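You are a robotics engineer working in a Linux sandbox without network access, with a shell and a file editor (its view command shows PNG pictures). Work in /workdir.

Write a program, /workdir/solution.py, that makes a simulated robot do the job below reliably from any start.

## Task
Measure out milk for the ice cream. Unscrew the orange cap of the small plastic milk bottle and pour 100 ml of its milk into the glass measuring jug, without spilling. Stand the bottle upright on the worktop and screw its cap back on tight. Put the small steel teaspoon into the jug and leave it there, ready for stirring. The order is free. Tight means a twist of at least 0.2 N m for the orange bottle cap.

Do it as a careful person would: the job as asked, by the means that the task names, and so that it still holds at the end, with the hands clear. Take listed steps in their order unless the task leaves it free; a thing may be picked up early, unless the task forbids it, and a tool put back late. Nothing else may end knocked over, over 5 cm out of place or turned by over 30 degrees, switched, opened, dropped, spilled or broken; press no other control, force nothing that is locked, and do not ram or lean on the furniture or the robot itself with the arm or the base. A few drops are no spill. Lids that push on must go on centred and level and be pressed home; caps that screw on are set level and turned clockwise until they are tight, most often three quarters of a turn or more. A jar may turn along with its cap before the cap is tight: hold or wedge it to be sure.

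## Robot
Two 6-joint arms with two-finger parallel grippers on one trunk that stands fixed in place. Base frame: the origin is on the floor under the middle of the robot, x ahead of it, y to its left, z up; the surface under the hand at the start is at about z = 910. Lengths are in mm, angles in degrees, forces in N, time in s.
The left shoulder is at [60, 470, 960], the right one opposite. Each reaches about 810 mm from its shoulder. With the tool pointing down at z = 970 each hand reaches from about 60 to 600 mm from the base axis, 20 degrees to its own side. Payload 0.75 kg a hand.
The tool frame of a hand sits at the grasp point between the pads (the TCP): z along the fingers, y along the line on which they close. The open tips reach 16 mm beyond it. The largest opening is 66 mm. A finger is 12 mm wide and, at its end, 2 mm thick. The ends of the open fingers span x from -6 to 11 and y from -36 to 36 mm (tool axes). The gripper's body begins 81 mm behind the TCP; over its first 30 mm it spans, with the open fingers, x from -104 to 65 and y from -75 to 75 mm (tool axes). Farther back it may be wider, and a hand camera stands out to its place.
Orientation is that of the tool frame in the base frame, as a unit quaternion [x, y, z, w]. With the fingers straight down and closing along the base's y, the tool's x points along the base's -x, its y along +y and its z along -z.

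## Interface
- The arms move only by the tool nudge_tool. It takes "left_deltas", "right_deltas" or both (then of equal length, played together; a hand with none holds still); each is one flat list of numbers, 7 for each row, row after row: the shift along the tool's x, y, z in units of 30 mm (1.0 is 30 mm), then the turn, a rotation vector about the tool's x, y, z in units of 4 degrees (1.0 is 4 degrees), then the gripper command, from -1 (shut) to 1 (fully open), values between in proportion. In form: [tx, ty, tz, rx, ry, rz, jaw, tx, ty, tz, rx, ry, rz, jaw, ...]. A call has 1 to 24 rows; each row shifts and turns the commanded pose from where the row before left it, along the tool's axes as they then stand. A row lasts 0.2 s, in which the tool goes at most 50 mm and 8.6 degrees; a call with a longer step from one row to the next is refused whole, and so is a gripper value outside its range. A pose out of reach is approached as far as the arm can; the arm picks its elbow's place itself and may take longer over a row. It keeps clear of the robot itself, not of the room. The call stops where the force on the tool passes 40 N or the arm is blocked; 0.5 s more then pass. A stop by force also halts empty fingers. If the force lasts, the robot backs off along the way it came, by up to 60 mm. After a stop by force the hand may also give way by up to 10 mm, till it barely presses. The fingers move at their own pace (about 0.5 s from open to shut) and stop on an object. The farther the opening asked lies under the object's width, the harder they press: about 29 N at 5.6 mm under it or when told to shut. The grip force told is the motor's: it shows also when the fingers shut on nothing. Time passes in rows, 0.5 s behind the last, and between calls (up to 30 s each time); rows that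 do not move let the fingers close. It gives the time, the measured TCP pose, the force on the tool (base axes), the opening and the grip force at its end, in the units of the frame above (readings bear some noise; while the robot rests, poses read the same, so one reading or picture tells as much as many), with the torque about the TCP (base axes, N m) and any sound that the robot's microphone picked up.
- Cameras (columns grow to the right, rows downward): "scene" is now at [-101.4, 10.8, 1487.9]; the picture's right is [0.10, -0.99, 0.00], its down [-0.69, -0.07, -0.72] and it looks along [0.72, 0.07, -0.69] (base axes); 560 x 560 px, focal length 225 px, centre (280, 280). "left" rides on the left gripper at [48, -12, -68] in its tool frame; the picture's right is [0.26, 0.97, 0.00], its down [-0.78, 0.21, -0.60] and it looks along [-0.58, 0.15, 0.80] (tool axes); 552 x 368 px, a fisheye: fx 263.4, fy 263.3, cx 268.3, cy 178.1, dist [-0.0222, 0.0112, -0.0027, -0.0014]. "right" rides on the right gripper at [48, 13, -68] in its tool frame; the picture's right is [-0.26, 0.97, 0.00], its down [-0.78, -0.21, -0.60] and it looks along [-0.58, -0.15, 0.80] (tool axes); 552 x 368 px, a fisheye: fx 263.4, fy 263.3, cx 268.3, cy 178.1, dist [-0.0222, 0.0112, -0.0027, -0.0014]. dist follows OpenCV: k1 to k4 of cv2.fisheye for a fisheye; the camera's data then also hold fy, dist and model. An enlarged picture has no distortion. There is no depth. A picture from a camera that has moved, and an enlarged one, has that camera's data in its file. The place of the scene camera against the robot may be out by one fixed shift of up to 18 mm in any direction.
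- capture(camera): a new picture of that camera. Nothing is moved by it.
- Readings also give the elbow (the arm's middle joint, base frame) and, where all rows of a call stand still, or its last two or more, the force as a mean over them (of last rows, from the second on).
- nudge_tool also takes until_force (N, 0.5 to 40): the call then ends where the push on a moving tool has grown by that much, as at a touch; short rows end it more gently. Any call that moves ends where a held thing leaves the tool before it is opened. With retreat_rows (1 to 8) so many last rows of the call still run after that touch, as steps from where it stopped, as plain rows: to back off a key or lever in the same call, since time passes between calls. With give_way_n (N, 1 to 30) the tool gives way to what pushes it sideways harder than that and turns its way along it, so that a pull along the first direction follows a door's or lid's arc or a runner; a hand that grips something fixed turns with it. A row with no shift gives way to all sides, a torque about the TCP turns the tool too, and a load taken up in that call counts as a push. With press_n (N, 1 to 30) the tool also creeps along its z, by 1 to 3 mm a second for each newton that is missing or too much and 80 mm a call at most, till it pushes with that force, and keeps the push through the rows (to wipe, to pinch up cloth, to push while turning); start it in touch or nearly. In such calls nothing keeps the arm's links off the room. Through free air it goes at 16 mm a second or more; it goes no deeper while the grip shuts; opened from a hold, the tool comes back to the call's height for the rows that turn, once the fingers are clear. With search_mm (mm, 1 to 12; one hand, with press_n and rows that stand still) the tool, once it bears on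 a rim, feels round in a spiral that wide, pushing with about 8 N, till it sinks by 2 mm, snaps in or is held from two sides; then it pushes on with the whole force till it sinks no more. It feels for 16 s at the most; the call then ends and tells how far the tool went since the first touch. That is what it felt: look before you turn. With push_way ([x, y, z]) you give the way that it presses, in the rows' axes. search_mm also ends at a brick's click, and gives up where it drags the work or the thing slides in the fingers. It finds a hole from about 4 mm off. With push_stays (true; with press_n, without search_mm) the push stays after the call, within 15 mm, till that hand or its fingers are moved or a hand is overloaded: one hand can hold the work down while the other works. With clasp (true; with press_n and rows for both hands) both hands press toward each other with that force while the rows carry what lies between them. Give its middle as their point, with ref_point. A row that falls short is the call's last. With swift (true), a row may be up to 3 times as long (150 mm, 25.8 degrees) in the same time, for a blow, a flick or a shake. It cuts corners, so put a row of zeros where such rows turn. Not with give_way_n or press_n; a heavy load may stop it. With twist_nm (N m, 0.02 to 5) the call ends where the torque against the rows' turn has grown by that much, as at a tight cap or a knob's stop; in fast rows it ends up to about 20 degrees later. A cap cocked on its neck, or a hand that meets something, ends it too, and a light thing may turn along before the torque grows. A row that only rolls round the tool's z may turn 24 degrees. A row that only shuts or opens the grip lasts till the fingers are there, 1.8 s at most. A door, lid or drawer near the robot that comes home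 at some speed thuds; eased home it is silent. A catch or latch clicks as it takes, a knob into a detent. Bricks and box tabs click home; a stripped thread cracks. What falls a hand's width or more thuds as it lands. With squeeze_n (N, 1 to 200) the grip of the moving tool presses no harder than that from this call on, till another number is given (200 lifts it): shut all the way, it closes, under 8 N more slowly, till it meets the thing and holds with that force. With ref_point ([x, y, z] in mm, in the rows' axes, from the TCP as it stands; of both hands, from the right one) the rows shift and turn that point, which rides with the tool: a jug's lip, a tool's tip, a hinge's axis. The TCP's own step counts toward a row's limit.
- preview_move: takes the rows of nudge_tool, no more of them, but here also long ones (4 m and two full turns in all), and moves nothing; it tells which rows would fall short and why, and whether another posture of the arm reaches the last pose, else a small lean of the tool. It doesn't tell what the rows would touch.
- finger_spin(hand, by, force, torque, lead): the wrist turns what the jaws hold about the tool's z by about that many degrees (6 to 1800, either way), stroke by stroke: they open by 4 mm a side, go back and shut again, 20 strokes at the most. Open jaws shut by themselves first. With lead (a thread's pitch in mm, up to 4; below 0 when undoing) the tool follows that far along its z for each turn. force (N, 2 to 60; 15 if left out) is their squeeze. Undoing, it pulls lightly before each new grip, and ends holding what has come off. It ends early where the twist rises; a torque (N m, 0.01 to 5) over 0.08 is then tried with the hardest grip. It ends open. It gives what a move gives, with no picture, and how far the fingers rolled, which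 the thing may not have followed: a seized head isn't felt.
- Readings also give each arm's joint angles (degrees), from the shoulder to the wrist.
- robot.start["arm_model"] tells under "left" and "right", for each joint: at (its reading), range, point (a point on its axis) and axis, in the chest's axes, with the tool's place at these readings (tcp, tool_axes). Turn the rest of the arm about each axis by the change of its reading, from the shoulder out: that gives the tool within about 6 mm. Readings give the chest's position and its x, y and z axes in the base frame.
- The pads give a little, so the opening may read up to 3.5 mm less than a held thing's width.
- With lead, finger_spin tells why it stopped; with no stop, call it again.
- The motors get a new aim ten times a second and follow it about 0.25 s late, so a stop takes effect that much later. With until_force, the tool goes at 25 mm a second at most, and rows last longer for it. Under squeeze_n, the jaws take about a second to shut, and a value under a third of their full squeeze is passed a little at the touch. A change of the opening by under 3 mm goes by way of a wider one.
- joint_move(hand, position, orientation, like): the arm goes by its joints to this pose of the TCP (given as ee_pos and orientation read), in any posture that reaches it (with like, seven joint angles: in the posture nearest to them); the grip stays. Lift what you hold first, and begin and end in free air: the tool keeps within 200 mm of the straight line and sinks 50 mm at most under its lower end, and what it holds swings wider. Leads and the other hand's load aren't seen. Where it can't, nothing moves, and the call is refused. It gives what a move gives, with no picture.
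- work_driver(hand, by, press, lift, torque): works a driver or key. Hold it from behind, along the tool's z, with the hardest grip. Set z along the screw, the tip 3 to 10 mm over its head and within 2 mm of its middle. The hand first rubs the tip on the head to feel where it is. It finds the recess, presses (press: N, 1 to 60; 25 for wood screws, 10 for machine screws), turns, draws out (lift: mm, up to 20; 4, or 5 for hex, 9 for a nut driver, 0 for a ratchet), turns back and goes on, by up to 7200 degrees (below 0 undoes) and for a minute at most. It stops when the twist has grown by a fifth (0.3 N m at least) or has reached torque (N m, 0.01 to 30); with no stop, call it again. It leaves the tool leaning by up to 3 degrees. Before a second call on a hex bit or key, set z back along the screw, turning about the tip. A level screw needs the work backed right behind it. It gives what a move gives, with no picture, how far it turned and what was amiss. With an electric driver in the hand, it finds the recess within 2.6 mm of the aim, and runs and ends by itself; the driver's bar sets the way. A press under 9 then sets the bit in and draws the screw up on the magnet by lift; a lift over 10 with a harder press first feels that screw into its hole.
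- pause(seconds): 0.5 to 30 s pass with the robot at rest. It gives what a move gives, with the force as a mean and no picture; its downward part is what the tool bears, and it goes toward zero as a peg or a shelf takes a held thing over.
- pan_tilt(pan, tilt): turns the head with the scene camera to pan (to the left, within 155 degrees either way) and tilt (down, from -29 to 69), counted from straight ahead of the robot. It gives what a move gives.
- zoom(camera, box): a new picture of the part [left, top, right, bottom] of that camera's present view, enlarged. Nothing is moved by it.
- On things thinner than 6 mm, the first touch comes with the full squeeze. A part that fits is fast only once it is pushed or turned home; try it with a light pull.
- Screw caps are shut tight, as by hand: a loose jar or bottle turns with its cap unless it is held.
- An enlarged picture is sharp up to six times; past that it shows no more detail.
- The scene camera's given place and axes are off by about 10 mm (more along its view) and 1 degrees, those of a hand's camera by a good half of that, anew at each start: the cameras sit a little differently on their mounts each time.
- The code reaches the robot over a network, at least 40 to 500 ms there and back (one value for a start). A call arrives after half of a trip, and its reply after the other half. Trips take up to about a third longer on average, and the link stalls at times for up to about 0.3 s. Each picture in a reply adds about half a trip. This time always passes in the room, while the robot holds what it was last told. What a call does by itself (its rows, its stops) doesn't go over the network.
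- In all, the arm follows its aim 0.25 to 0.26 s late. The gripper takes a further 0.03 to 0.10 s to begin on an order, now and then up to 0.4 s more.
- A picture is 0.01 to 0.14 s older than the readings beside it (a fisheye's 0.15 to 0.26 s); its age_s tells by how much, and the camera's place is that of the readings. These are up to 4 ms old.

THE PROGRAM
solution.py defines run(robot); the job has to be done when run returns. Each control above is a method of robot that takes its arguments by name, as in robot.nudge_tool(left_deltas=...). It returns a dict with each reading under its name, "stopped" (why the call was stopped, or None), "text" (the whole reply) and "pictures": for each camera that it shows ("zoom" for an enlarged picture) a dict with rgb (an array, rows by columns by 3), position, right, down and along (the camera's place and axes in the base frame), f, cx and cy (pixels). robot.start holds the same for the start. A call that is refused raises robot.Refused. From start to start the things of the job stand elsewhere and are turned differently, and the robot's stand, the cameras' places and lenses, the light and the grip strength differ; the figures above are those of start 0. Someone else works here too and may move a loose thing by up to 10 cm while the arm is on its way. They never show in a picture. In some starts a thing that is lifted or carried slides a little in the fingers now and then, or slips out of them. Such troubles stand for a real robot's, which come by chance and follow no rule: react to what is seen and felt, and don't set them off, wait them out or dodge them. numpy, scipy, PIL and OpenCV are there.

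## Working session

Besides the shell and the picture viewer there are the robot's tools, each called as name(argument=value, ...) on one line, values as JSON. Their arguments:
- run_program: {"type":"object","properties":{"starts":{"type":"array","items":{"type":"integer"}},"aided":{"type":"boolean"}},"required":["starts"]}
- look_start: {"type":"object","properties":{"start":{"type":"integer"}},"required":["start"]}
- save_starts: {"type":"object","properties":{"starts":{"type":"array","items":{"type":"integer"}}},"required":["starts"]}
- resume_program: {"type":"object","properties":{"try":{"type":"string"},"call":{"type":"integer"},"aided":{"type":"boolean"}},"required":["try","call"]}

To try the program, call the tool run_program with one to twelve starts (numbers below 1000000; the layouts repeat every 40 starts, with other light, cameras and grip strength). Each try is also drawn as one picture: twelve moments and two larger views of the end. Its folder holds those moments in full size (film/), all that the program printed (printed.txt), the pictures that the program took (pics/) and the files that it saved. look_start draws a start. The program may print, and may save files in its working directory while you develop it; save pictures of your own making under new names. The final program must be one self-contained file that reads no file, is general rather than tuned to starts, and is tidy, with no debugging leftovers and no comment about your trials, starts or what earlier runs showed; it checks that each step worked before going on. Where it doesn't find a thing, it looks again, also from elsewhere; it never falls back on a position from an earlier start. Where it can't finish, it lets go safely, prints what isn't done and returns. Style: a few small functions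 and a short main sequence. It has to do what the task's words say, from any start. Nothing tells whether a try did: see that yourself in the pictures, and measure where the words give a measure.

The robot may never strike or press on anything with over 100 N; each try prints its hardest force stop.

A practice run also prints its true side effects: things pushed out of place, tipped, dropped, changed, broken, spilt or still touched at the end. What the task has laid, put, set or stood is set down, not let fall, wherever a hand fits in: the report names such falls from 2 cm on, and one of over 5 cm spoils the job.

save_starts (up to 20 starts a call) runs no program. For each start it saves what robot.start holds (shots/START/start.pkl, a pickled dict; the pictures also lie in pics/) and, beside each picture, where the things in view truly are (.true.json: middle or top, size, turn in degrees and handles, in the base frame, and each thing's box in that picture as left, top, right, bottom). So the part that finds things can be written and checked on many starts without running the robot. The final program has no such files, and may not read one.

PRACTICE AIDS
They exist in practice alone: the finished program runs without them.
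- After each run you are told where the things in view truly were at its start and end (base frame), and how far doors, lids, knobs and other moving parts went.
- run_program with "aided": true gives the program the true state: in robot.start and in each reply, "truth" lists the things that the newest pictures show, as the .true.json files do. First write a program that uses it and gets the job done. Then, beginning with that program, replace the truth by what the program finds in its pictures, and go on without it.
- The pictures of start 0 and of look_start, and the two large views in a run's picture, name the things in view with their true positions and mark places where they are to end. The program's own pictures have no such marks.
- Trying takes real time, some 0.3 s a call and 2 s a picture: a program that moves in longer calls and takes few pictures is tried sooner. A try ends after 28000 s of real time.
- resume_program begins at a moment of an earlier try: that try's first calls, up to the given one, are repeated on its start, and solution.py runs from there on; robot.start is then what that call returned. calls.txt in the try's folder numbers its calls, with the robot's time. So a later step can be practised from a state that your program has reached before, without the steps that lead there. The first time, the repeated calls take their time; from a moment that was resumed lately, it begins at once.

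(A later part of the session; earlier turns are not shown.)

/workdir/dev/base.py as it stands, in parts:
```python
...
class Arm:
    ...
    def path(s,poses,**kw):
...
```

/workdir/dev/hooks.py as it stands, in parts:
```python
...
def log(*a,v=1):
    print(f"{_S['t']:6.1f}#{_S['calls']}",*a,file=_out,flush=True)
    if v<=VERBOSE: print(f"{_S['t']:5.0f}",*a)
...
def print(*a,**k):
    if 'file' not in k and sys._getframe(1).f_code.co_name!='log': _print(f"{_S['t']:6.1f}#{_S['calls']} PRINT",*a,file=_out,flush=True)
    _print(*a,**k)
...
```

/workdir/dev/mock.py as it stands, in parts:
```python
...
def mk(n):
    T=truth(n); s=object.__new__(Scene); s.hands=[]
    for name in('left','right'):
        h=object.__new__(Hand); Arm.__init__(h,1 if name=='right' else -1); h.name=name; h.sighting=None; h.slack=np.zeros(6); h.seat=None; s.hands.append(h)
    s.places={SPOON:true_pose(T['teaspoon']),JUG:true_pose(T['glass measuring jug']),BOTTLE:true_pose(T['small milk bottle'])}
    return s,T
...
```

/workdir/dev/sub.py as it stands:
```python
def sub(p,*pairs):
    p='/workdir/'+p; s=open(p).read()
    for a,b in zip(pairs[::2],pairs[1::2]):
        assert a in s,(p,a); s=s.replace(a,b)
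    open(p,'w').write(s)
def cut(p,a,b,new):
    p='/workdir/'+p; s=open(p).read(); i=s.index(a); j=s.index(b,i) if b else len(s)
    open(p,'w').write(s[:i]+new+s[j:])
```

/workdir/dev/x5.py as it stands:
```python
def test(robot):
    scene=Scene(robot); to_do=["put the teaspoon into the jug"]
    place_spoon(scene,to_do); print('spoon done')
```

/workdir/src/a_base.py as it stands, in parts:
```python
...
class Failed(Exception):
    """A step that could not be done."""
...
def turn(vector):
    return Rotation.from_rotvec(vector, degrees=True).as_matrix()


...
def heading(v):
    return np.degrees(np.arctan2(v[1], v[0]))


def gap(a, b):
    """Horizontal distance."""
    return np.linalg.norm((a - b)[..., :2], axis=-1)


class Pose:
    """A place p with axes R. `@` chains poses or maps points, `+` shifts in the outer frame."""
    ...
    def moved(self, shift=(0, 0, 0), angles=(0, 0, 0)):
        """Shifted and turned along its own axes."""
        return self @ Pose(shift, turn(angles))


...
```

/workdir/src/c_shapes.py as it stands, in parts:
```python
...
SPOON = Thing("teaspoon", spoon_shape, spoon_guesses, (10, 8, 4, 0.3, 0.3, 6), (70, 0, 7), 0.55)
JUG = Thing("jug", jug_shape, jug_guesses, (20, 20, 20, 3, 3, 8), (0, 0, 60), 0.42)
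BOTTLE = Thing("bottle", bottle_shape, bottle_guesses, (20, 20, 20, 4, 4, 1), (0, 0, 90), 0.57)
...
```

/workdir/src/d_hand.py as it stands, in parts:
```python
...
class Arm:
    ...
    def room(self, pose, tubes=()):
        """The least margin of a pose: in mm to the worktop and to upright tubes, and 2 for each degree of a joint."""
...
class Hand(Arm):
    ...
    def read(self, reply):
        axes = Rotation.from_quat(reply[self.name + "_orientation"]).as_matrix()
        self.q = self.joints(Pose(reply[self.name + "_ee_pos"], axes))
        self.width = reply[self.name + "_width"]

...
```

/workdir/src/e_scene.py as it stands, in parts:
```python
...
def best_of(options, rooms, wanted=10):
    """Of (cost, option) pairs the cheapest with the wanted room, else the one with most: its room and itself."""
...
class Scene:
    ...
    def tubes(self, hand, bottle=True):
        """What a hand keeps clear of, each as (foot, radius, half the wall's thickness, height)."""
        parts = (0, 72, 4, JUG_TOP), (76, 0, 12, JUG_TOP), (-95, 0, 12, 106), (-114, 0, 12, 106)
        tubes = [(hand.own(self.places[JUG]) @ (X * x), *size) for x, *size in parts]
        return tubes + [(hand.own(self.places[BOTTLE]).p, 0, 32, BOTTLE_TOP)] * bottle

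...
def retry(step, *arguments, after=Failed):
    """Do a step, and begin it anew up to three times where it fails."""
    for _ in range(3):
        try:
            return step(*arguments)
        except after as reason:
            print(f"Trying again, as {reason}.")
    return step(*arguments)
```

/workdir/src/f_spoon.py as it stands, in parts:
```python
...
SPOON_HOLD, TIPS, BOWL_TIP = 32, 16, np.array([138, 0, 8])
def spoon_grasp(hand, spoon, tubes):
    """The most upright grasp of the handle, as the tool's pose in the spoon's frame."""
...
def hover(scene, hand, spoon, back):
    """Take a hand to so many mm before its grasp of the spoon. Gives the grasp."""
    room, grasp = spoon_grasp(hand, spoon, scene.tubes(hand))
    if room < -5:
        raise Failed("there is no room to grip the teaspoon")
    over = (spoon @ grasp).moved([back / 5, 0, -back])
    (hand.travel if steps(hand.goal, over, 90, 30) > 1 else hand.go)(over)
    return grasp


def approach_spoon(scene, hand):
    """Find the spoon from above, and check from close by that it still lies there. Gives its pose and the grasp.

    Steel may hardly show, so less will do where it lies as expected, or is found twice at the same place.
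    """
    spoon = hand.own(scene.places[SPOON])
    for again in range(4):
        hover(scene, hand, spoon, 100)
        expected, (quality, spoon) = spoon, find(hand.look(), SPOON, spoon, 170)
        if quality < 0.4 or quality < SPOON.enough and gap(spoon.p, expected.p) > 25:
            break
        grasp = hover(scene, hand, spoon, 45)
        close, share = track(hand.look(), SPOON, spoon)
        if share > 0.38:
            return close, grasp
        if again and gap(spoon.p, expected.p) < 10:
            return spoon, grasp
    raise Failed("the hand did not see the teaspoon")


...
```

```bash
cd /workdir; grep -v "slack\|fit \|find jug\|find bottle" runs/069_start315/log.txt | sed -e 's/ dR=\[[^]]*\]//' -e 's/ M=\[[^]]*\]//' | cut -c1-190 | sed -n 1,140p
```

```text
   5.0#14 find teaspoon 0.41 [741.3 378.8 909.2] r[ -0.1   0.2 162.7] aspoon:[430.0, 4.0, 917.0],-77.0,0
   5.0#15 find teaspoon 0.7 [419.4  63.1 901.2] r[ -0.2   0.4 -71.9] aspoon:[430.0, 4.0, 917.0],-77.0,0
  22.7#17 l p=[ 471.5   92.7 1158.7] dp=[-1.4 -1.2 -0.3] q=[43 27 37  0 87  0] F=[-18.1, 17.2, -15.7] w=65.8
  26.3#20 l p=[ 364.9  113.5 1147. ] dp=[-1.   0.7 -2.9] q=[ 48  25  38   3 111 -22] F=[5.9, -6.8, 0.2] w=65.8
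  28.3#21 l p=[ 409.    67.5 1022. ] dp=[ 2.2  0.2 -0.1] q=[ 48  32  51   3  90 -24] F=[2.5, -1.9, 5.8] w=65.8
  28.3#22 find teaspoon 0.85 [414.1  68.  908.7] r[ -0.2  -0.1 -76. ] aspoon:[430.0, 4.0, 917.0],-77.0,0
  31.3#23 l p=[419.1  55.6 966.1] dp=[ 1.4  1.5 -1.8] q=[ 48  36  55   4  82 -28] F=[-5.1, 5.9, 2.0] w=65.8
  31.3#24 track 0.43 [426.2  59.9 914.2] r[ -0.4  -0.3 -70.9] d [12.1 -8.1  5.5] aspoon:[500.0, -23.0, 917.0],-89.0,13
  33.4#25 l p=[437.8  32.7 940.2] dp=[1.8 0.9 0.4] q=[ 48  44  45   3  84 -23] F=[-18.9, 21.4, -6.1] w=25.8
  34.2#26 l p=[437.8  32.6 932.9] dp=[ 1.8  0.8 -1.9] q=[ 48  44  46   3  83 -23] F=[5.1, -5.7, 6.1] w=25.8
  35.0#27 l p=[437.9  32.4 927.6] dp=[ 1.9  0.6 -2.2] q=[ 48  45  47   3  82 -23] F=[4.6, -5.0, 5.7] w=25.8
  35.7#28 l p=[438.4  32.3 926.2] dp=[2.4 0.5 1.4] q=[ 48  44  47   3  81 -23] F=[13.2, -13.8, 15.2] w=25.9
  36.5#29 l p=[438.4  32.4 926.2] dp=[2.4 0.6 6.3] q=[ 48  44  48   3  80 -23] F=[11.6, -12.5, 17.8] w=25.9
  37.3#30 l touch True [2.2 0.7 0.4]
  38.0#31 l p=[438.2  32.4 926.3] dp=[-0.2 -0.   0.2] q=[ 48  44  48   3  80 -23] F=[-13.9, 14.8, -0.3] w=25.9
  39.4#32 l grip -1 0.0
  41.0#33 l p=[439.2  32.8 966.4] dp=[0.7 0.5 0.1] q=[ 48  44  41   2  87 -22] F=[-19.8, 21.8, -6.6] w=0.0
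  42.4#34 l p=[436.2  32.1 941. ] dp=[0.2 0.3 1.2] q=[ 48  44  46   3  83 -23] F=[12.9, -13.8, -1.1] w=0.0
  43.2#35 l p=[436.6  31.8 939.7] dp=[0.6 0.  4.9] q=[ 48  44  46   3  83 -23] F=[21.2, -22.7, 3.3] w=0.0
  44.0#36 l p=[436.5  31.3 935.8] dp=[ 0.5 -0.5  5.9] q=[ 48  44  47   3  82 -23] F=[19.5, -22.9, 2.5] w=0.0
  44.8#37 l p=[436.8  30.5 932.8] dp=[ 0.8 -1.3  7.9] q=[ 48  44  47   3  81 -23] F=[18.8, -19.5, 4.9] w=0.0
  45.6#38 l p=[436.6  30.5 928.5] dp=[ 0.6 -1.3  8.6] q=[ 48  44  48   3  80 -23] F=[18.2, -19.7, 3.4] w=0.0
  46.4#39 l p=[436.7  30.8 926.2] dp=[ 0.7 -1.  11.3] q=[ 48  44  49   3  80 -23] F=[20.0, -21.4, 6.5] w=0.0
  47.1#40 l p=[436.8  30.8 926.2] dp=[ 0.8 -1.  16.3] q=[ 48  43  50   3  79 -23] F=[16.5, -16.7, 9.6] w=0.0
  47.9#41 l touch True [ 0.9 -2.   4.3]
  49.3#42 l grip -0.2 26.0
  50.5#43 l p=[433.5  36.4 969.3] dp=[-0.5 -1.3 -1.1] q=[ 48  43  42   3  88 -23] F=[-0.4, 0.7, -7.4] w=26.0
  50.5#43 PRINT Trying again, as the teaspoon was not in the fingers.
  53.0#44 l p=[ 368.2  108.8 1142.1] dp=[-1.  -0.9 -2.7] q=[ 48  26  37   3 110 -22] F=[0.1, -0.3, -8.4] w=66.2
  56.7#45 l p=[ 302.7  469.3 1160.9] dp=[ 2.7 -0.7  0.9] q=[  0 -19  90   0 109   0] F=[10.8, -0.9, 7.8] w=66.2
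  56.7#48 find teaspoon 0.69 [522.9  30.8 906.7] r[  0.1  -0.1 -87.4] aspoon:[517.0, -34.0, 917.0],-87.0,18
  56.7#49 jug floor change 0.0
  65.8#50 l p=[ 455.2   59.7 1159.1] dp=[-1.7  1.9  1.5] q=[ 48  27  38  -6  82 -38] F=[-16.3, 18.6, -14.4] w=66.2
  68.2#51 l p=[ 466.2   44.5 1001.7] dp=[-1.3 -1.5  2.3] q=[ 48  25  73  -8  50 -34] F=[1.5, -1.5, 7.9] w=66.2
  68.2#52 find teaspoon 0.61 [513.7  13.1 903.4] r[ -0.    0.3 -81.5] aspoon:[517.0, -34.0, 917.0],-87.0,18
  68.2#52 PRINT Trying again, as there is no room to grip the teaspoon.
  72.7#53 l p=[ 451.9   56.1 1158.1] dp=[-5.  -1.7  0.5] q=[ 48  27  38  -5  82 -39] F=[0.6, -1.2, -7.2] w=66.2
  77.0#54 l p=[ 302.   469.1 1162. ] dp=[ 2.  -0.9  2. ] q=[  0 -19  90   1 109   0] F=[11.5, -1.0, 8.2] w=66.2
  77.0#57 find teaspoon 0.68 [523.2  30.9 906.6] r[  0.   -0.  -87.6] aspoon:[517.0, -34.0, 917.0],-87.0,18
  77.0#58 jug floor change 0.0
  86.0#59 l p=[ 457.4   58.1 1152.5] dp=[ 0.3  0.1 -5.1] q=[ 48  28  38  -6  82 -39] F=[-17.2, 18.0, -13.7] w=66.2
  88.4#60 l p=[ 465.6   46.7 1001.1] dp=[-2.1  0.5  1.7] q=[ 48  25  73  -7  49 -34] F=[1.5, -1.7, 6.4] w=66.2
  88.4#61 find teaspoon 0.6 [507.3  26.  908.6] r[  0.1  -0.1 -82.1] aspoon:[517.0, -34.0, 917.0],-87.0,18
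  91.0#62 l p=[487.9  13.6 954.3] dp=[-2.5 -1.  -4.3] q=[ 48  38  57  -3  57 -31] F=[-17.1, 17.3, -5.2] w=66.2
  91.0#63 track 0.55 [516.5  18.7 906.9] r[  0.4   0.1 -84.4] d [ 9.2 -7.3 -1.7] aspoon:[517.0, -34.0, 917.0],-87.0,18
  93.3#64 l p=[515.5 -16.2 938.8] dp=[ 0.5 -0.5  0.7] q=[ 47  51  37  -1  64 -33] F=[-24.2, 24.0, -3.1] w=26.0
  94.0#65 l p=[517.5 -17.7 938.8] dp=[ 2.5 -2.   5.7] q=[ 47  51  37  -1  63 -34] F=[13.1, -15.7, 13.7] w=26.0
  94.8#66 l p=[518.5 -18.6 939. ] dp=[ 3.5 -2.9 11. ] q=[ 47  51  37  -1  62 -34] F=[12.5, -15.8, 16.0] w=26.0
  95.7#67 l touch True [ 4.2 -3.7 15.8]
  96.7#68 l p=[521.4 -20.6 939.7] dp=[ 2.9 -2.   5.1] q=[ 47  51  36   0  62 -34] F=[5.7, -8.6, 8.9] w=26.0
  98.0#69 l grip -1 0.2
  99.8#70 l p=[513.7  -9.3 992.4] dp=[ 1.6  0.6 13.8] q=[ 47  46  37   0  65 -34] F=[11.9, -13.0, -2.5] w=0.2
 101.6#71 l p=[514.9 -13.6 936.3] dp=[-0.1  2.1 -1.8] q=[ 47  50  38  -1  63 -34] F=[-19.6, 22.4, 0.1] w=0.2
 102.4#72 l p=[516.  -15.1 936.3] dp=[1.  0.6 3.2] q=[ 47  50  38  -1  63 -33] F=[-2.2, 2.5, 7.2] w=0.2
 103.2#73 l p=[518.  -16.4 936. ] dp=[ 3.  -0.7  7.9] q=[ 47  50  39  -1  61 -33] F=[12.0, -13.4, 16.4] w=0.2
 103.9#74 l touch True [ 2.8 -0.7 12.2]
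 105.7#75 l grip -0.2 26.0
 106.9#76 l p=[500.1  -0.1 968.3] dp=[0.1 0.2 4.7] q=[ 47  42  47  -1  61 -33] F=[22.5, -22.7, 3.1] w=26.0
 106.9#76 PRINT Trying again, as the teaspoon was not in the fingers.
 109.5#77 l p=[ 442.6   56.9 1145. ] dp=[-0.8 -3.8 -2.8] q=[ 47  29  36  -1  87 -34] F=[-0.5, -1.1, -8.2] w=65.8
 113.8#78 l p=[ 300.9  468.7 1156.7] dp=[ 0.9 -1.3 -3.3] q=[  0 -20  91   0 108   0] F=[12.6, -0.8, 8.6] w=65.8
 113.8#81 find teaspoon 0.76 [492.4  21.1 901.8] r[ -0.    0.2 -68.6] aspoon:[505.0, -36.0, 917.0],-72.0,5
 113.8#82 jug floor change 0.0
 120.7#83 l p=[ 428.5   74.5 1148.3] dp=[ 0.1 -0.1 -5.1] q=[ 46  27  37   1  93 -23] F=[-16.7, 17.5, -14.9] w=65.8
 122.7#84 l p=[ 455.    44.2 1013.1] dp=[-2.1 -0.4  6.3] q=[ 47  28  63   2  64 -24] F=[1.7, -2.4, 6.9] w=65.8
 122.7#85 find teaspoon 0.8 [483.4  28.6 912. ] r[ -0.2  -0.2 -71.9] aspoon:[505.0, -36.0, 917.0],-72.0,5
 125.3#86 l p=[475.6  28.1 956.9] dp=[-1.7  4.4 -6.7] q=[ 46  36  59   4  61 -29] F=[-15.9, 16.0, -1.8] w=65.8
 125.3#87 track 0.72 [483.7  29.3 910.4] r[ -0.3  -0.5 -72.3] d [ 0.3  0.8 -1.6] aspoon:[505.0, -36.0, 917.0],-72.0,5
 127.2#88 l p=[491.7   1.3 935.8] dp=[ 1.   0.7 -2.6] q=[ 46  45  48   4  63 -29] F=[-19.5, 20.4, -4.6] w=26.0
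 128.0#89 l p=[492.2   0.6 930.3] dp=[ 1.5 -0.  -3.1] q=[ 46  45  48   4  62 -29] F=[-4.1, 4.2, 3.3] w=26.0
 128.8#90 l p=[492.6  -0.1 929.7] dp=[ 1.9 -0.7  1.3] q=[ 46  45  49   4  62 -29] F=[12.2, -10.8, 15.4] w=26.2
 129.5#91 l p=[492.6  -0.1 929.8] dp=[ 1.9 -0.7  6.3] q=[ 46  45  49   4  61 -29] F=[10.1, -10.2, 17.2] w=26.2
 130.3#92 l touch True [ 2.2 -1.   5.5]
 131.1#93 l p=[493.   -0.5 930. ] dp=[ 0.4 -0.4  2.4] q=[ 46  45  49   4  61 -29] F=[-16.1, 16.5, 3.9] w=26.2
 132.4#94 l grip -1 7.3
 134.4#95 l p=[494.4  -2.2 966.5] dp=[ 1.2 -0.6 -2.4] q=[ 46  45  41   4  68 -28] F=[-20.1, 21.8, -7.0] w=7.3
 136.4#96 l p=[ 462.8   30.3 1078.9] dp=[-0.2  0.3  3.7] q=[ 46  35  38   4  81 -28] F=[17.5, -19.6, 6.6] w=7.3
 138.4#97 l p=[ 356.8  -27.  1075. ] dp=[ 0.  -2.6 -0.7] q=[ 65  37  35 -16  89  20] F=[-10.3, 25.2, -13.2] w=7.3
 140.2#98 l p=[370.1 -54.8 957.7] dp=[-2.8  3.7  3.2] q=[ 65  41  50 -18  71  26] F=[1.9, -2.9, 6.5] w=7.3
 141.2#99 l p=[372.4 -58.4 938.8] dp=[-0.5  0.2  0.3] q=[ 65  43  51 -18  68  27] F=[1.2, -2.8, 6.4] w=7.3
 142.0#100 l p=[372.8 -59.5 934.5] dp=[-0.1 -0.9  1. ] q=[ 65  43  51 -18  68  27] F=[1.9, -3.4, 5.6] w=7.3
 142.7#101 l p=[373.3 -59.6 928.4] dp=[ 0.4 -1.  -0.1] q=[ 65  43  52 -18  66  28] F=[1.3, -4.2, 6.9] w=7.3
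 143.5#102 l p=[374.4 -61.  928. ] dp=[ 1.5 -2.4  4.5] q=[ 65  43  52 -19  66  28] F=[8.0, -17.6, 13.7] w=7.3
 144.3#103 l p=[374.7 -61.3 928. ] dp=[ 1.8 -2.7  9.5] q=[ 65  43  53 -19  64  28] F=[7.4, -17.1, 17.6] w=7.3
 145.1#104 l touch True [ 1.7 -3.2  3.5]
 146.8#105 l grip -0.2 25.8
 148.0#106 l p=[355.9 -52.1 965.5] dp=[ 0.6 -1.   0.3] q=[ 66  39  54 -18  70  28] F=[11.3, -25.2, 1.2] w=26.1
 150.6#107 l p=[ 321.8   14.8 1146.2] dp=[-2.9 -2.8 -2.5] q=[ 66  28  37 -17  97  19] F=[1.5, -0.9, -7.7] w=65.9
 155.1#108 l p=[ 300.   466.9 1156. ] dp=[ 0.  -3.1 -4. ] q=[  0 -20  92   0 108   0] F=[11.9, -1.4, 7.7] w=65.9
 155.1#111 find teaspoon 0.71 [361.4 -45.5 907.9] r[ -0.   -0.2 -40.3] aspoon:[407.0, -84.0, 917.0],-41.0,5
 155.1#112 jug floor change 0.0
 161.8#113 r p=[ 468.8 -157.2 1158.5] dp=[-1.7 -0.9 -1.5] q=[38 14 57 -1 79  0] F=[-15.2, -12.7, -12.4] w=65.8
 166.6#116 r p=[ 321.8 -106.3 1145.7] dp=[ 1.3  3.3 -2.1] q=[ 54  26  36   2 119  95] F=[-4.2, -6.9, -5.6] w=65.8
 168.5#117 r p=[ 362.   -49.1 1027.7] dp=[-2.5 -0.4  1.7] q=[ 54  36  43   2 102  95] F=[-10.6, -15.4, -5.0] w=65.8
 168.5#118 find teaspoon 0.74 [355.2 -41.7 905.7] r[  0.    0.  -39.7] aspoon:[407.0, -84.0, 917.0],-41.0,5
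 171.1#119 r p=[374.2 -58.2 969.6] dp=[ 1.3 -1.8  2.9] q=[53 34 57  2 89 93] F=[17.1, 22.3, 5.4] w=65.8
 171.1#120 track 0.7 [356.5 -41.8 906.5] r[  0.2  -0.2 -39.9] d [ 1.3 -0.1  0.8] aspoon:[407.0, -84.0, 917.0],-41.0,5
 172.8#121 r p=[380.  -64.1 939.6] dp=[-1.  -1.7 -0.4] q=[52 34 62  2 84 93] F=[4.2, 4.3, 5.9] w=25.9
 173.6#122 r p=[381.4 -63.  933.8] dp=[ 0.4 -0.7 -1.2] q=[52 35 62  2 83 92] F=[2.1, 3.7, 6.0] w=25.9
 174.3#123 r p=[381.5 -63.  929.1] dp=[ 0.5 -0.7 -0.9] q=[52 35 63  2 82 93] F=[3.9, 5.2, 6.2] w=25.9
 175.1#124 r p=[382.2 -62.4 926.2] dp=[ 1.2 -0.1  1.2] q=[52 35 63  2 81 93] F=[6.7, 8.5, 12.7] w=25.6
 175.9#125 r p=[382.4 -62.2 926. ] dp=[1.4 0.1 6. ] q=[52 35 63  2 81 93] F=[7.2, 10.9, 18.5] w=24.7
 176.7#126 r touch True [1.4 0.1 0.1]
 177.4#127 r p=[382.4 -62.2 926.1] dp=[-0.  -0.   0.1] q=[52 35 64  2 81 93] F=[7.4, 10.0, 14.3] w=25.2
 178.8#128 r grip -1 7.2
 180.2#129 r p=[383.1 -61.9 966.9] dp=[ 0.3 -0.2  0.9] q=[52 34 58  2 88 93] F=[-3.2, -2.7, -8.4] w=0.2
 181.1#130 STOPPED stopped in row 2 (right hand): the held thing left the tool; the commanded pose is now the measured one
 181.1#130 r p=[382.9 -62.5 964.7] dp=[0. 0. 0.] q=[52 34 58  2 87 93] F=[-10.4, -15.3, -7.8] w=0.2
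 182.0#131 r p=[383.7 -60.5 942.2] dp=[2.7 1.9 7.2] q=[52 34 61  2 83 93] F=[1.1, 0.9, 5.3] w=0.2
 182.8#132 r p=[383.6 -60.3 937.7] dp=[2.6 2.1 7.7] q=[52 35 62  2 82 93] F=[2.9, 4.2, 7.3] w=0.2
 183.6#133 r p=[383.7 -60.4 933. ] dp=[2.7 1.9 8. ] q=[52 35 63  2 82 93] F=[3.8, 4.0, 6.2] w=0.2
 184.4#134 r p=[384.4 -59.2 931.8] dp=[ 3.4  3.2 11.8] q=[52 35 63  2 81 93] F=[9.9, 12.7, 13.9] w=0.2
 185.1#135 r touch True [3.5 3.3 6.1]
 186.5#136 r grip -0.2 25.8
 187.9#137 r p=[382.8 -62.  979.2] dp=[1.8 0.3 8.2] q=[52 34 56  2 89 93] F=[-1.8, -2.7, -8.6] w=26.1
 187.9#137 Traceback (most recent call last):
  File "solution.py", line 1439, in run
    try: (globals().get('test') or _run)(Spy(robot))
         ~~~~~~~~~~~~~~~~~~~~~~~~~~~~~~~^^^^^^^^^^^^
  File "solution.py", line 1468, in test
    place_spoon(scene,to_do); print('spoon done')
    ~~~~~~~~~~~^^^^^^^^^^^^^
  File "solution.py", line 1351, in place_spoon
    retry(put_spoon_in_jug, scene, after=MISHAPS)
    ~~~~~^^^^^^^^^^^^^^^^^^^^^^^^^^^^^^^^^^^^^^^^
  File "solution.py", line 797, in retry
    return step(*arguments)
  File "solution.py", line 945, in put_spoon_in_jug
    pick_spoon(scene, hand)
    ~~~~~~~~~~^^^^^^^^^^^^^
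  File "solution.py", line 892, in pick_spoon
    raise Failed("the teaspoon was not in the fingers")
<run_path>.Failed: the teaspoon was not in the fingers

 187.9#137  retry
    return step(*arguments)
  File "solution.py", line 945, in put_spoon_in_jug
    pick_spoon(scene, hand)
    ~~~~~~~~~~^^^^^^^^^^^^^
  File "solution.py", line 892, in pick_spoon
```

View /workdir/runs/069_start315/film.png

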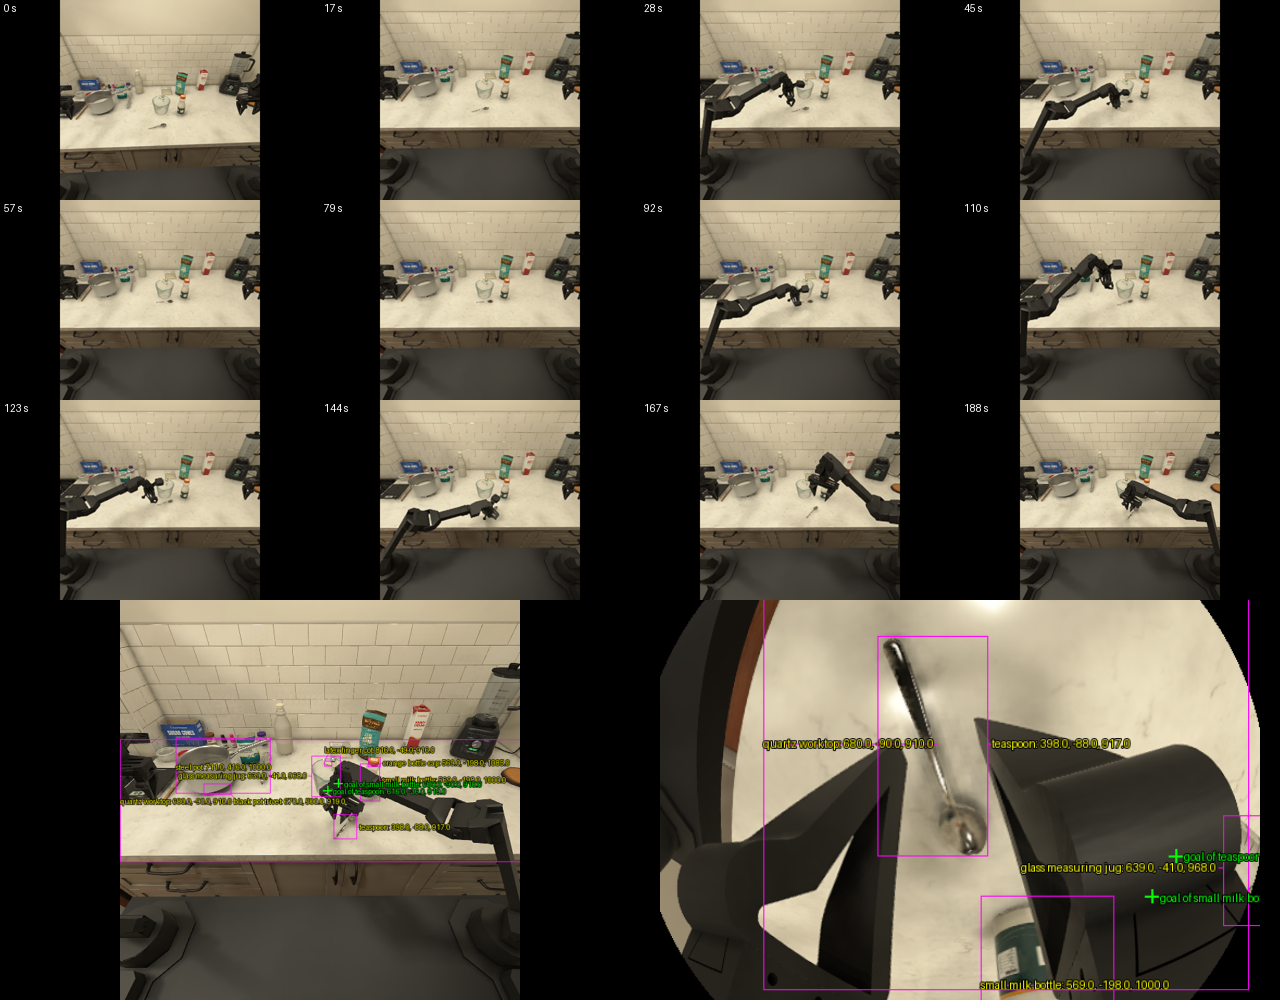

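```bash
cd /workdir; grep -l "no room to grip the teaspoon" runs/*/printed.txt; grep -h " track " runs/06[789]*/log.txt | sed -E 's/.*track ([0-9.]+) .* d (\[[^]]*\]).*/\1 \2/' | sort -n | head -24; grep -h " track " runs/06[789]*/log.txt | wc -l
python3 - <<'EOF'
import glob,re,numpy as np
n=0
for f in sorted(glob.glob('/workdir/runs/*/log.txt')):
    P=[]
    for l in open(f):
        if ' grip -1' in l: break
        m=re.search(r'aspoon:\[([-\d.]+), ([-\d.]+), [-\d.]+\],([-\d.]+)',l)
        if m: P.append([float(x) for x in m.groups()])
    if len(P)>2:
        n+=1; d=np.subtract(P[-1],P[0])
        if np.hypot(*d[:2])>10: print(f.split('/')[3],P[0],P[-1],round(np.hypot(*d[:2])))
print(n)
EOF
```

```text
runs/069_start315/printed.txt
0.03 [-4.4  1.3 -0.1]
0.2 [-23.2   7.7   1.8]
0.23 [-20.9   8.7   1.1]
0.43 [12.1 -8.1  5.5]
0.44 [-4.1  0.1 -0.6]
0.48 [-5.6 10.1 -3.8]
0.5 [ 1.  -0.4  0.2]
0.51 [-1.7  4.6  2.7]
0.51 [-1.8  1.   4.6]
0.53 [-1.9 -0.6  1.3]
0.54 [-5.2  1.8  2.1]
0.55 [ 9.2 -7.3 -1.7]
0.55 [-2.9  4.1  0.7]
0.55 [0.7 1.3 2. ]
0.57 [ 3.8  0.4 -0.5]
0.57 [-0.2 -1.4 -0.8]
0.57 [2.2 0.5 0.9]
0.59 [ 3.1 -0.2  0.7]
0.59 [-1.9 -3.  -0.3]
0.59 [3.7 2.6 0.1]
0.6 [0.4 2.6 2.3]
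0.61 [ 1.  -0.2  1.5]
0.61 [ 1.6  0.8 -2.4]
0.61 [-4.4 -4.2 -2. ]
72
028_start39 [424.0, 124.0, 101.0] [349.0, 147.0, 97.0] 78
034_start14 [350.0, 84.0, 91.0] [297.0, 1.0, 94.0] 98
066_start11041 [406.0, 71.0, 154.0] [337.0, 52.0, 157.0] 72
067_start127 [419.0, 202.0, 110.0] [366.0, 279.0, 112.0] 93
068_start246 [443.0, 217.0, -111.0] [369.0, 194.0, -123.0] 77
069_start279 [424.0, 124.0, 101.0] [378.0, 207.0, 103.0] 95
069_start315 [430.0, 4.0, -77.0] [500.0, -23.0, -89.0] 75
82
```

```bash
cd /workdir; cat > dev/sp4.py <<'EOF'
exec(open('/workdir/dev/mock.py').read().split("if __name__")[0])
def grasp2(hand, spoon, tubes, holds, pitches, rolls):
    options = [(abs(pitch + 3) + 3 * abs(roll) + 2 * abs(yaw) + abs(h-32),
                Pose(X * (h + abs(roll) / 2), turn(Z * yaw) @ turn(X * roll) @ turn(Y * (180 + pitch))))
               for h,pitch, roll, yaw in product(holds,pitches,rolls,(0,7,-7))]
    return best_of([(cost, tips.moved(-Z * TIPS)) for cost, tips in options],
                   lambda grasp: (hand.room((spoon @ grasp).moved(-Z * back), tubes) for back in (0, 45)))
rng=np.random.default_rng(int(sys.argv[1])); N=0; rows=[]
for n in range(40):
    s,T=mk(n); J=s.places[JUG]; B=s.places[BOTTLE]; S0=s.places[SPOON]; edge=T['quartz worktop']['top'][0]-380 if 'quartz worktop' in T else 300
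    for k in range(6):
        for _ in range(100):
            S=(S0+turn(Z*rng.uniform(0,360))@X*rng.uniform(60,100)); pts=S@np.linspace([0,0,0],[140,0,0],8)
            if gap(pts,J.p).min()>88 and gap(pts,J@(-X*110)).min()>25 and gap(pts,B.p).min()>48 and pts[:,0].min()>edge: break
        N+=1
        r=max(spoon_grasp(h,S,s.tubes(h))[0] for h in s.hands)
        if r<8:
            e=[max(grasp2(h,S,s.tubes(h),*a)[0] for h in s.hands) for a in (((32,),range(-32,33,8),range(-32,33,8)),((12,32,55),range(-24,25,8),range(-24,25,8)))]
            print(n,(S@(X*70))[:2],round(heading(S.R[:,0])),'jug',gap(pts,J.p).min().round(),gap(S@(X*32),J.p).round(),'bot',gap(S@(X*32),B.p).round(),'room',round(r),np.round(e),flush=True)
print(N)
EOF
time (python3 dev/sp4.py 1 > /tmp/a.txt & python3 dev/sp4.py 2 > /tmp/b.txt; wait); cat /tmp/a.txt /tmp/b.txt
```

```text
3 [427. -26.] 24 jug 177.0 280.0 bot 61.0 room 1 [3. 9.]
240
3 [446. -27.] 24 jug 166.0 266.0 bot 53.0 room -2 [2. 5.]
5 [505. 119.] -97 jug 97.0 99.0 bot 242.0 room 5 [5. 9.]
11 [473. 180.] -112 jug 105.0 104.0 bot 254.0 room 3 [2. 7.]
13 [473. -59.] 45 jug 96.0 202.0 bot 55.0 room -5 [1. 6.]
22 [610.  90.] -2 jug 146.0 147.0 bot 194.0 room 3 [13. 17.]
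24 [397. 106.] -110 jug 95.0 96.0 bot 437.0 room -2 [1. 6.]
39 [485.  85.] 101 jug 88.0 108.0 bot 138.0 room 6 [10.  8.]
240
real	1m6.613s
user	1m56.362s
sys	0m0.281s
```

```bash
cd /workdir; cat > /tmp/e.py <<'EOF'
import sys; sys.path.insert(0,'/workdir/dev')
from sub import *
sub('src/f_spoon.py','        if share > 0.38:','        if share > 0.5:','    if room < -5:\n        raise Failed("there is no room to grip the teaspoon")','    if room < -10:\n        raise Failed("there is no room to grip the teaspoon")')
sub('src/e_scene.py','begin it anew up to three times where it fails."""\n    for _ in range(3):','begin it anew up to six times where it fails."""\n    for _ in range(6):')
EOF
python3 /tmp/e.py; dev/b.sh 0 dev/x5.py
```

```text
(no output)
```

run_program(starts=[315,321,323,324,333,334,340,348,355,359,362,371], aided=true)

```text
start 315: the program ran to its end; ended at 141 s after 97 calls; force stops 0; side effects: none; picture: runs/070_start315/film.png
truly, at the start (base frame, mm): small milk bottle middle [569.0, -198.0, 1000.0], turned 53.0 degrees; glass measuring jug middle [635.0, -38.0, 968.0], turned 167.0 degrees; teaspoon middle [430.0, 4.0, 917.0], turned -77.0 degrees; orange bottle cap middle [569.0, -198.0, 1085.0], turned 53.0 degrees; steel pot middle [711.0, 416.0, 1000.0], turned -64.0 degrees; black pot trivet middle [670.0, 500.0, 919.0], turned -90.0 degrees; kitchen scale tare button middle [574.0, 730.0, 929.0], slid to -0.0 (shut 0.0, open 2.0)
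truly, at the end (base frame, mm): small milk bottle middle [569.0, -198.0, 1000.0], turned 53.0 degrees; glass measuring jug middle [635.0, -38.0, 968.0], turned 167.0 degrees; quartz worktop top [680.0, -90.0, 910.0], turned -90.0 degrees; teaspoon middle [619.0, -34.0, 957.0], turned -165.0 degrees; orange bottle cap middle [569.0, -198.0, 1085.0], turned 53.0 degrees; steel pot middle [711.0, 416.0, 1000.0], turned -64.0 degrees; black pot trivet middle [670.0, 500.0, 919.0], turned -90.0 degrees
truly, parts that move: kitchen scale tare button slides from 0 (shut) to 2 (open) mm: -0 at the start, -0 to -0 on the way, -0 at the end; left base cupboard door turns from 0 (shut) to 108 (open) degrees: 0 at the start, 0 to 0 on the way, 0 at the end
Trying again, as the hand did not see the teaspoon.
spoon done

start 321: the program ran to its end; ended at 74 s after 50 calls; force stops 0; side effects: none; picture: runs/070_start321/film.png
truly, at the start (base frame, mm): small milk bottle middle [538.0, -357.0, 1000.0], turned 29.0 degrees; glass measuring jug middle [589.0, -43.0, 968.0], turned -93.0 degrees; teaspoon middle [406.0, 71.0, 917.0], turned 154.0 degrees; orange bottle cap middle [538.0, -357.0, 1085.0], turned 29.0 degrees; steel pot middle [661.0, 416.0, 1000.0], turned -64.0 degrees; black pot trivet middle [620.0, 500.0, 919.0], turned -90.0 degrees; top left drawer unit drawer middle [472.0, 572.0, 779.0], slid to 0.0 (shut 0.0, open 475.0); short wooden spoon middle [610.0, 662.0, 918.0], turned 0.0 degrees
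truly, at the end (base frame, mm): small milk bottle middle [538.0, -357.0, 1000.0], turned 29.0 degrees; glass measuring jug middle [582.0, -39.0, 968.0], turned -93.0 degrees; quartz worktop top [630.0, -90.0, 910.0], turned -90.0 degrees; teaspoon middle [587.0, -64.0, 957.0], turned 152.0 degrees; orange bottle cap middle [538.0, -357.0, 1085.0], turned 29.0 degrees; steel pot middle [661.0, 416.0, 1000.0], turned -64.0 degrees; black pot trivet middle [620.0, 500.0, 919.0], turned -90.0 degrees; top left drawer unit drawer middle [472.0, 572.0, 779.0], slid to 0.0 (shut 0.0, open 475.0)
truly, parts that move: top left drawer unit drawer slides from 0 (shut) to 475 (open) mm: 0 at the start, 0 to 0 on the way, 0 at the end; left base cupboard door turns from 0 (shut) to 108 (open) degrees: 0 at the start, 0 to 0 on the way, 0 at the end
spoon done

start 323: the program ran to its end; ended at 71 s after 45 calls; force stops 0; side effects: none; picture: runs/070_start323/film.png
truly, at the start (base frame, mm): small milk bottle middle [426.0, -93.0, 1000.0], turned 88.0 degrees; glass measuring jug middle [595.0, 115.0, 968.0], turned 47.0 degrees; quartz worktop top [630.0, 10.0, 910.0], turned -90.0 degrees; teaspoon middle [371.0, 29.0, 917.0], turned 24.0 degrees; steel pot middle [661.0, 516.0, 1000.0], turned -64.0 degrees; orange bottle cap middle [426.0, -93.0, 1085.0], turned 88.0 degrees; black pot trivet middle [620.0, 600.0, 919.0], turned -90.0 degrees
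truly, at the end (base frame, mm): small milk bottle middle [426.0, -93.0, 1000.0], turned 88.0 degrees; glass measuring jug middle [595.0, 115.0, 968.0], turned 47.0 degrees; quartz worktop top [630.0, 10.0, 910.0], turned -90.0 degrees; teaspoon middle [616.0, 129.0, 958.0], turned 127.0 degrees; steel pot middle [661.0, 516.0, 1000.0], turned -64.0 degrees; orange bottle cap middle [426.0, -93.0, 1085.0], turned 88.0 degrees; black pot trivet middle [620.0, 600.0, 919.0], turned -90.0 degrees
spoon done

start 324: the program ran to its end; ended at 73 s after 48 calls; force stops 0; side effects: none; picture: runs/070_start324/film.png
truly, at the start (base frame, mm): small milk bottle middle [535.0, -99.0, 1000.0], turned 155.0 degrees; glass measuring jug middle [576.0, 231.0, 968.0], turned -77.0 degrees; quartz worktop top [630.0, 160.0, 910.0], turned -90.0 degrees; teaspoon middle [392.0, 191.0, 917.0], turned -177.0 degrees; top right drawer unit drawer middle [472.0, -506.0, 779.0], slid to 0.0 (shut 0.0, open 475.0); orange bottle cap middle [535.0, -99.0, 1085.0], turned 155.0 degrees
truly, at the end (base frame, mm): small milk bottle middle [535.0, -99.0, 1000.0], turned 155.0 degrees; glass measuring jug middle [576.0, 231.0, 968.0], turned -77.0 degrees; quartz worktop top [630.0, 160.0, 910.0], turned -90.0 degrees; teaspoon middle [585.0, 203.0, 957.0], turned 126.0 degrees; top right drawer unit drawer middle [472.0, -506.0, 779.0], slid to 0.0 (shut 0.0, open 475.0); orange bottle cap middle [535.0, -99.0, 1085.0], turned 155.0 degrees
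truly, parts that move: top right drawer unit drawer slides from 0 (shut) to 475 (open) mm: 0 at the start, 0 to 0 on the way, 0 at the end
spoon done

start 333: the program ran to its end; ended at 115 s after 70 calls; force stops 0; side effects: none; picture: runs/070_start333/film.png
truly, at the start (base frame, mm): small milk bottle middle [490.0, -119.0, 1000.0], turned -40.0 degrees; glass measuring jug middle [613.0, 58.0, 968.0], turned -104.0 degrees; quartz worktop top [630.0, -40.0, 910.0], turned -90.0 degrees; teaspoon middle [438.0, 11.0, 917.0], turned 45.0 degrees; steel pot middle [661.0, 466.0, 1000.0], turned -64.0 degrees; black pot trivet middle [620.0, 550.0, 919.0], turned -90.0 degrees; orange bottle cap middle [490.0, -119.0, 1085.0], turned -40.0 degrees; top left drawer unit drawer middle [472.0, 622.0, 779.0], slid to 0.0 (shut 0.0, open 475.0)
truly, at the end (base frame, mm): small milk bottle middle [490.0, -119.0, 1000.0], turned -40.0 degrees; glass measuring jug middle [609.0, 60.0, 968.0], turned -105.0 degrees; quartz worktop top [630.0, -40.0, 910.0], turned -90.0 degrees; teaspoon middle [600.0, 27.0, 958.0], turned 127.0 degrees; steel pot middle [661.0, 466.0, 1000.0], turned -64.0 degrees; black pot trivet middle [620.0, 550.0, 919.0], turned -90.0 degrees; orange bottle cap middle [490.0, -119.0, 1085.0], turned -40.0 degrees; top left drawer unit drawer middle [472.0, 622.0, 779.0], slid to 0.0 (shut 0.0, open 475.0)
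truly, parts that move: top left drawer unit drawer slides from 0 (shut) to 475 (open) mm: 0 at the start, 0 to 0 on the way, 0 at the end
   47 STOPPED stopped in row 1 (left hand): the held thing left the tool; the commanded pose is now the measured one
Trying again, as the teaspoon was not in the fingers.
spoon done

start 334: the program ran to its end; ended at 72 s after 45 calls; force stops 0; side effects: none; picture: runs/070_start334/film.png
truly, at the start (base frame, mm): small milk bottle middle [595.0, 10.0, 1000.0], turned -21.0 degrees; glass measuring jug middle [607.0, 180.0, 968.0], turned -107.0 degrees; quartz worktop top [630.0, 60.0, 910.0], turned -90.0 degrees; teaspoon middle [350.0, 84.0, 917.0], turned 91.0 degrees; steel pot middle [661.0, 566.0, 1000.0], turned -64.0 degrees; top right drawer unit drawer middle [472.0, -606.0, 779.0], slid to 0.0 (shut 0.0, open 475.0)
truly, at the end (base frame, mm): small milk bottle middle [595.0, 10.0, 1000.0], turned -21.0 degrees; glass measuring jug middle [607.0, 180.0, 968.0], turned -106.0 degrees; quartz worktop top [630.0, 60.0, 910.0], turned -90.0 degrees; teaspoon middle [605.0, 154.0, 958.0], turned 129.0 degrees; steel pot middle [661.0, 566.0, 1000.0], turned -64.0 degrees; black pot trivet middle [620.0, 650.0, 919.0], turned -90.0 degrees; top right drawer unit drawer middle [472.0, -606.0, 779.0], slid to 0.0 (shut 0.0, open 475.0)
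truly, parts that move: top right drawer unit drawer slides from 0 (shut) to 475 (open) mm: 0 at the start, 0 to 0 on the way, 0 at the end
spoon done

start 340: the program ran to its end; ended at 94 s after 62 calls; force stops 0; side effects: none; picture: runs/070_start340/film.png
truly, at the start (base frame, mm): small milk bottle middle [589.0, -282.0, 1000.0], turned -108.0 degrees; glass measuring jug middle [577.0, -5.0, 968.0], turned 179.0 degrees; teaspoon middle [387.0, 203.0, 917.0], turned 107.0 degrees; orange bottle cap middle [589.0, -282.0, 1085.0], turned -108.0 degrees; steel pot middle [661.0, 466.0, 1000.0], turned -64.0 degrees; top left drawer unit drawer middle [472.0, 622.0, 779.0], slid to 0.0 (shut 0.0, open 475.0)
truly, at the end (base frame, mm): small milk bottle middle [589.0, -282.0, 1000.0], turned -108.0 degrees; glass measuring jug middle [576.0, -5.0, 968.0], turned 178.0 degrees; quartz worktop top [630.0, -40.0, 910.0], turned -90.0 degrees; teaspoon middle [556.0, -9.0, 957.0], turned 157.0 degrees; orange bottle cap middle [589.0, -282.0, 1085.0], turned -108.0 degrees; steel pot middle [661.0, 466.0, 1000.0], turned -64.0 degrees; top left drawer unit drawer middle [472.0, 622.0, 779.0], slid to 0.0 (shut 0.0, open 475.0)
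truly, parts that move: top left drawer unit drawer slides from 0 (shut) to 475 (open) mm: 0 at the start, 0 to 0 on the way, 0 at the end; left base cupboard door turns from 0 (shut) to 108 (open) degrees: 0 at the start, 0 to 0 on the way, 0 at the end
Trying again, as the hand did not see the teaspoon.
spoon done

start 348: the program ran to its end; ended at 64 s after 45 calls; force stops 0; side effects: none; picture: runs/070_start348/film.png
truly, at the start (base frame, mm): small milk bottle middle [600.0, -181.0, 1000.0], turned 178.0 degrees; glass measuring jug middle [607.0, 9.0, 968.0], turned -93.0 degrees; quartz worktop top [630.0, -140.0, 910.0], turned -90.0 degrees; teaspoon middle [367.0, -157.0, 917.0], turned -14.0 degrees; steel pot middle [661.0, 366.0, 1000.0], turned -64.0 degrees; kitchen scale tare button middle [524.0, 680.0, 929.0], slid to -0.0 (shut 0.0, open 2.0); black pot trivet middle [620.0, 450.0, 919.0], turned -90.0 degrees; top left drawer unit drawer middle [472.0, 522.0, 779.0], slid to 0.0 (shut 0.0, open 475.0); orange bottle cap middle [600.0, -181.0, 1085.0], turned 178.0 degrees; short wooden spoon middle [610.0, 612.0, 918.0], turned 0.0 degrees
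truly, at the end (base frame, mm): small milk bottle middle [600.0, -181.0, 1000.0], turned 178.0 degrees; glass measuring jug middle [607.0, 9.0, 968.0], turned -92.0 degrees; quartz worktop top [630.0, -140.0, 910.0], turned -90.0 degrees; teaspoon middle [611.0, -12.0, 958.0], turned -127.0 degrees; steel pot middle [661.0, 366.0, 1000.0], turned -64.0 degrees; kitchen scale tare button middle [524.0, 680.0, 929.0], slid to -0.0 (shut 0.0, open 2.0); orange bottle cap middle [600.0, -181.0, 1085.0], turned 178.0 degrees; top left drawer unit drawer middle [472.0, 522.0, 779.0], slid to 0.0 (shut 0.0, open 475.0); short wooden spoon middle [610.0, 612.0, 918.0], turned 0.0 degrees
truly, parts that move: kitchen scale tare button slides from 0 (shut) to 2 (open) mm: -0 at the start, -0 to -0 on the way, -0 at the end; top left drawer unit drawer slides from 0 (shut) to 475 (open) mm: 0 at the start, 0 to 0 on the way, 0 at the end
spoon done

start 355: the program ran to its end; ended at 144 s after 82 calls; force stops 0; side effects: none; picture: runs/070_start355/film.png
truly, at the start (base frame, mm): small milk bottle middle [569.0, -198.0, 1000.0], turned 53.0 degrees; glass measuring jug middle [635.0, -38.0, 968.0], turned 167.0 degrees; teaspoon middle [430.0, 4.0, 917.0], turned -77.0 degrees; orange bottle cap middle [569.0, -198.0, 1085.0], turned 53.0 degrees; steel pot middle [711.0, 416.0, 1000.0], turned -64.0 degrees; black pot trivet middle [670.0, 500.0, 919.0], turned -90.0 degrees
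truly, at the end (base frame, mm): small milk bottle middle [569.0, -198.0, 1000.0], turned 53.0 degrees; glass measuring jug middle [635.0, -38.0, 968.0], turned 167.0 degrees; quartz worktop top [680.0, -90.0, 910.0], turned -90.0 degrees; teaspoon middle [618.0, -34.0, 957.0], turned -168.0 degrees; orange bottle cap middle [569.0, -198.0, 1085.0], turned 53.0 degrees; steel pot middle [711.0, 416.0, 1000.0], turned -64.0 degrees
truly, parts that move: left base cupboard door turns from 0 (shut) to 108 (open) degrees: 0 at the start, 0 to 0 on the way, 0 at the end
spoon done

start 359: the program ran to its end; ended at 139 s after 82 calls; force stops 0; side effects: none; picture: runs/070_start359/film.png
truly, at the start (base frame, mm): small milk bottle middle [597.0, -42.0, 1000.0], turned -43.0 degrees; glass measuring jug middle [566.0, 149.0, 968.0], turned -89.0 degrees; quartz worktop top [630.0, 60.0, 910.0], turned -90.0 degrees; teaspoon middle [424.0, 124.0, 917.0], turned 101.0 degrees; steel pot middle [661.0, 566.0, 1000.0], turned -64.0 degrees; black pot trivet middle [620.0, 650.0, 919.0], turned -90.0 degrees; top right drawer unit drawer middle [472.0, -606.0, 779.0], slid to 0.0 (shut 0.0, open 475.0)
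truly, at the end (base frame, mm): small milk bottle middle [597.0, -42.0, 1000.0], turned -43.0 degrees; glass measuring jug middle [562.0, 152.0, 968.0], turned -96.0 degrees; quartz worktop top [630.0, 60.0, 910.0], turned -90.0 degrees; teaspoon middle [567.0, 128.0, 957.0], turned 145.0 degrees; steel pot middle [661.0, 566.0, 1000.0], turned -64.0 degrees; black pot trivet middle [620.0, 650.0, 919.0], turned -90.0 degrees; top right drawer unit drawer middle [472.0, -606.0, 779.0], slid to 0.0 (shut 0.0, open 475.0)
truly, parts that move: top right drawer unit drawer slides from 0 (shut) to 475 (open) mm: 0 at the start, 0 to 0 on the way, 0 at the end; top left drawer unit drawer slides from 0 (shut) to 475 (open) mm: 0 at the start, 0 to 0 on the way, 0 at the end
spoon done

start 362: the program ran to its end; ended at 69 s after 47 calls; force stops 0; side effects: none; picture: runs/070_start362/film.png
truly, at the start (base frame, mm): small milk bottle middle [490.0, 34.0, 1000.0], turned 94.0 degrees; glass measuring jug middle [673.0, 197.0, 968.0], turned -73.0 degrees; quartz worktop top [680.0, 110.0, 910.0], turned -90.0 degrees; teaspoon middle [338.0, 224.0, 917.0], turned -50.0 degrees; top right drawer unit drawer middle [522.0, -556.0, 779.0], slid to 0.0 (shut 0.0, open 475.0)
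truly, at the end (base frame, mm): small milk bottle middle [490.0, 34.0, 1000.0], turned 94.0 degrees; glass measuring jug middle [673.0, 197.0, 968.0], turned -73.0 degrees; quartz worktop top [680.0, 110.0, 910.0], turned -90.0 degrees; teaspoon middle [683.0, 169.0, 957.0], turned 131.0 degrees; top right drawer unit drawer middle [522.0, -556.0, 779.0], slid to 0.0 (shut 0.0, open 475.0)
truly, parts that move: top right drawer unit drawer slides from 0 (shut) to 475 (open) mm: 0 at the start, 0 to 0 on the way, 0 at the end; left base cupboard door turns from 0 (shut) to 108 (open) degrees: 0 at the start, 0 to 0 on the way, 0 at the end
spoon done

start 371: the program ran to its end; ended at 70 s after 48 calls; force stops 0; side effects: none; picture: runs/070_start371/film.png
truly, at the start (base frame, mm): small milk bottle middle [544.0, -32.0, 1000.0], turned -158.0 degrees; glass measuring jug middle [566.0, 158.0, 968.0], turned 43.0 degrees; quartz worktop top [630.0, 60.0, 910.0], turned -90.0 degrees; teaspoon middle [375.0, 187.0, 917.0], turned -112.0 degrees; steel pot middle [661.0, 566.0, 1000.0], turned -64.0 degrees; black pot trivet middle [620.0, 650.0, 919.0], turned -90.0 degrees; top right drawer unit drawer middle [472.0, -606.0, 779.0], slid to 0.0 (shut 0.0, open 475.0)
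truly, at the end (base frame, mm): small milk bottle middle [544.0, -32.0, 1000.0], turned -158.0 degrees; glass measuring jug middle [566.0, 158.0, 968.0], turned 43.0 degrees; quartz worktop top [630.0, 60.0, 910.0], turned -90.0 degrees; teaspoon middle [588.0, 170.0, 957.0], turned 131.0 degrees; steel pot middle [661.0, 566.0, 1000.0], turned -64.0 degrees; black pot trivet middle [620.0, 650.0, 919.0], turned -90.0 degrees; top right drawer unit drawer middle [472.0, -606.0, 779.0], slid to 0.0 (shut 0.0, open 475.0)
truly, parts that move: top right drawer unit drawer slides from 0 (shut) to 475 (open) mm: 0 at the start, 0 to 0 on the way, 0 at the end; left base cupboard door turns from 0 (shut) to 108 (open) degrees: 0 at the start, 0 to 0 on the way, 0 at the end
spoon done
```

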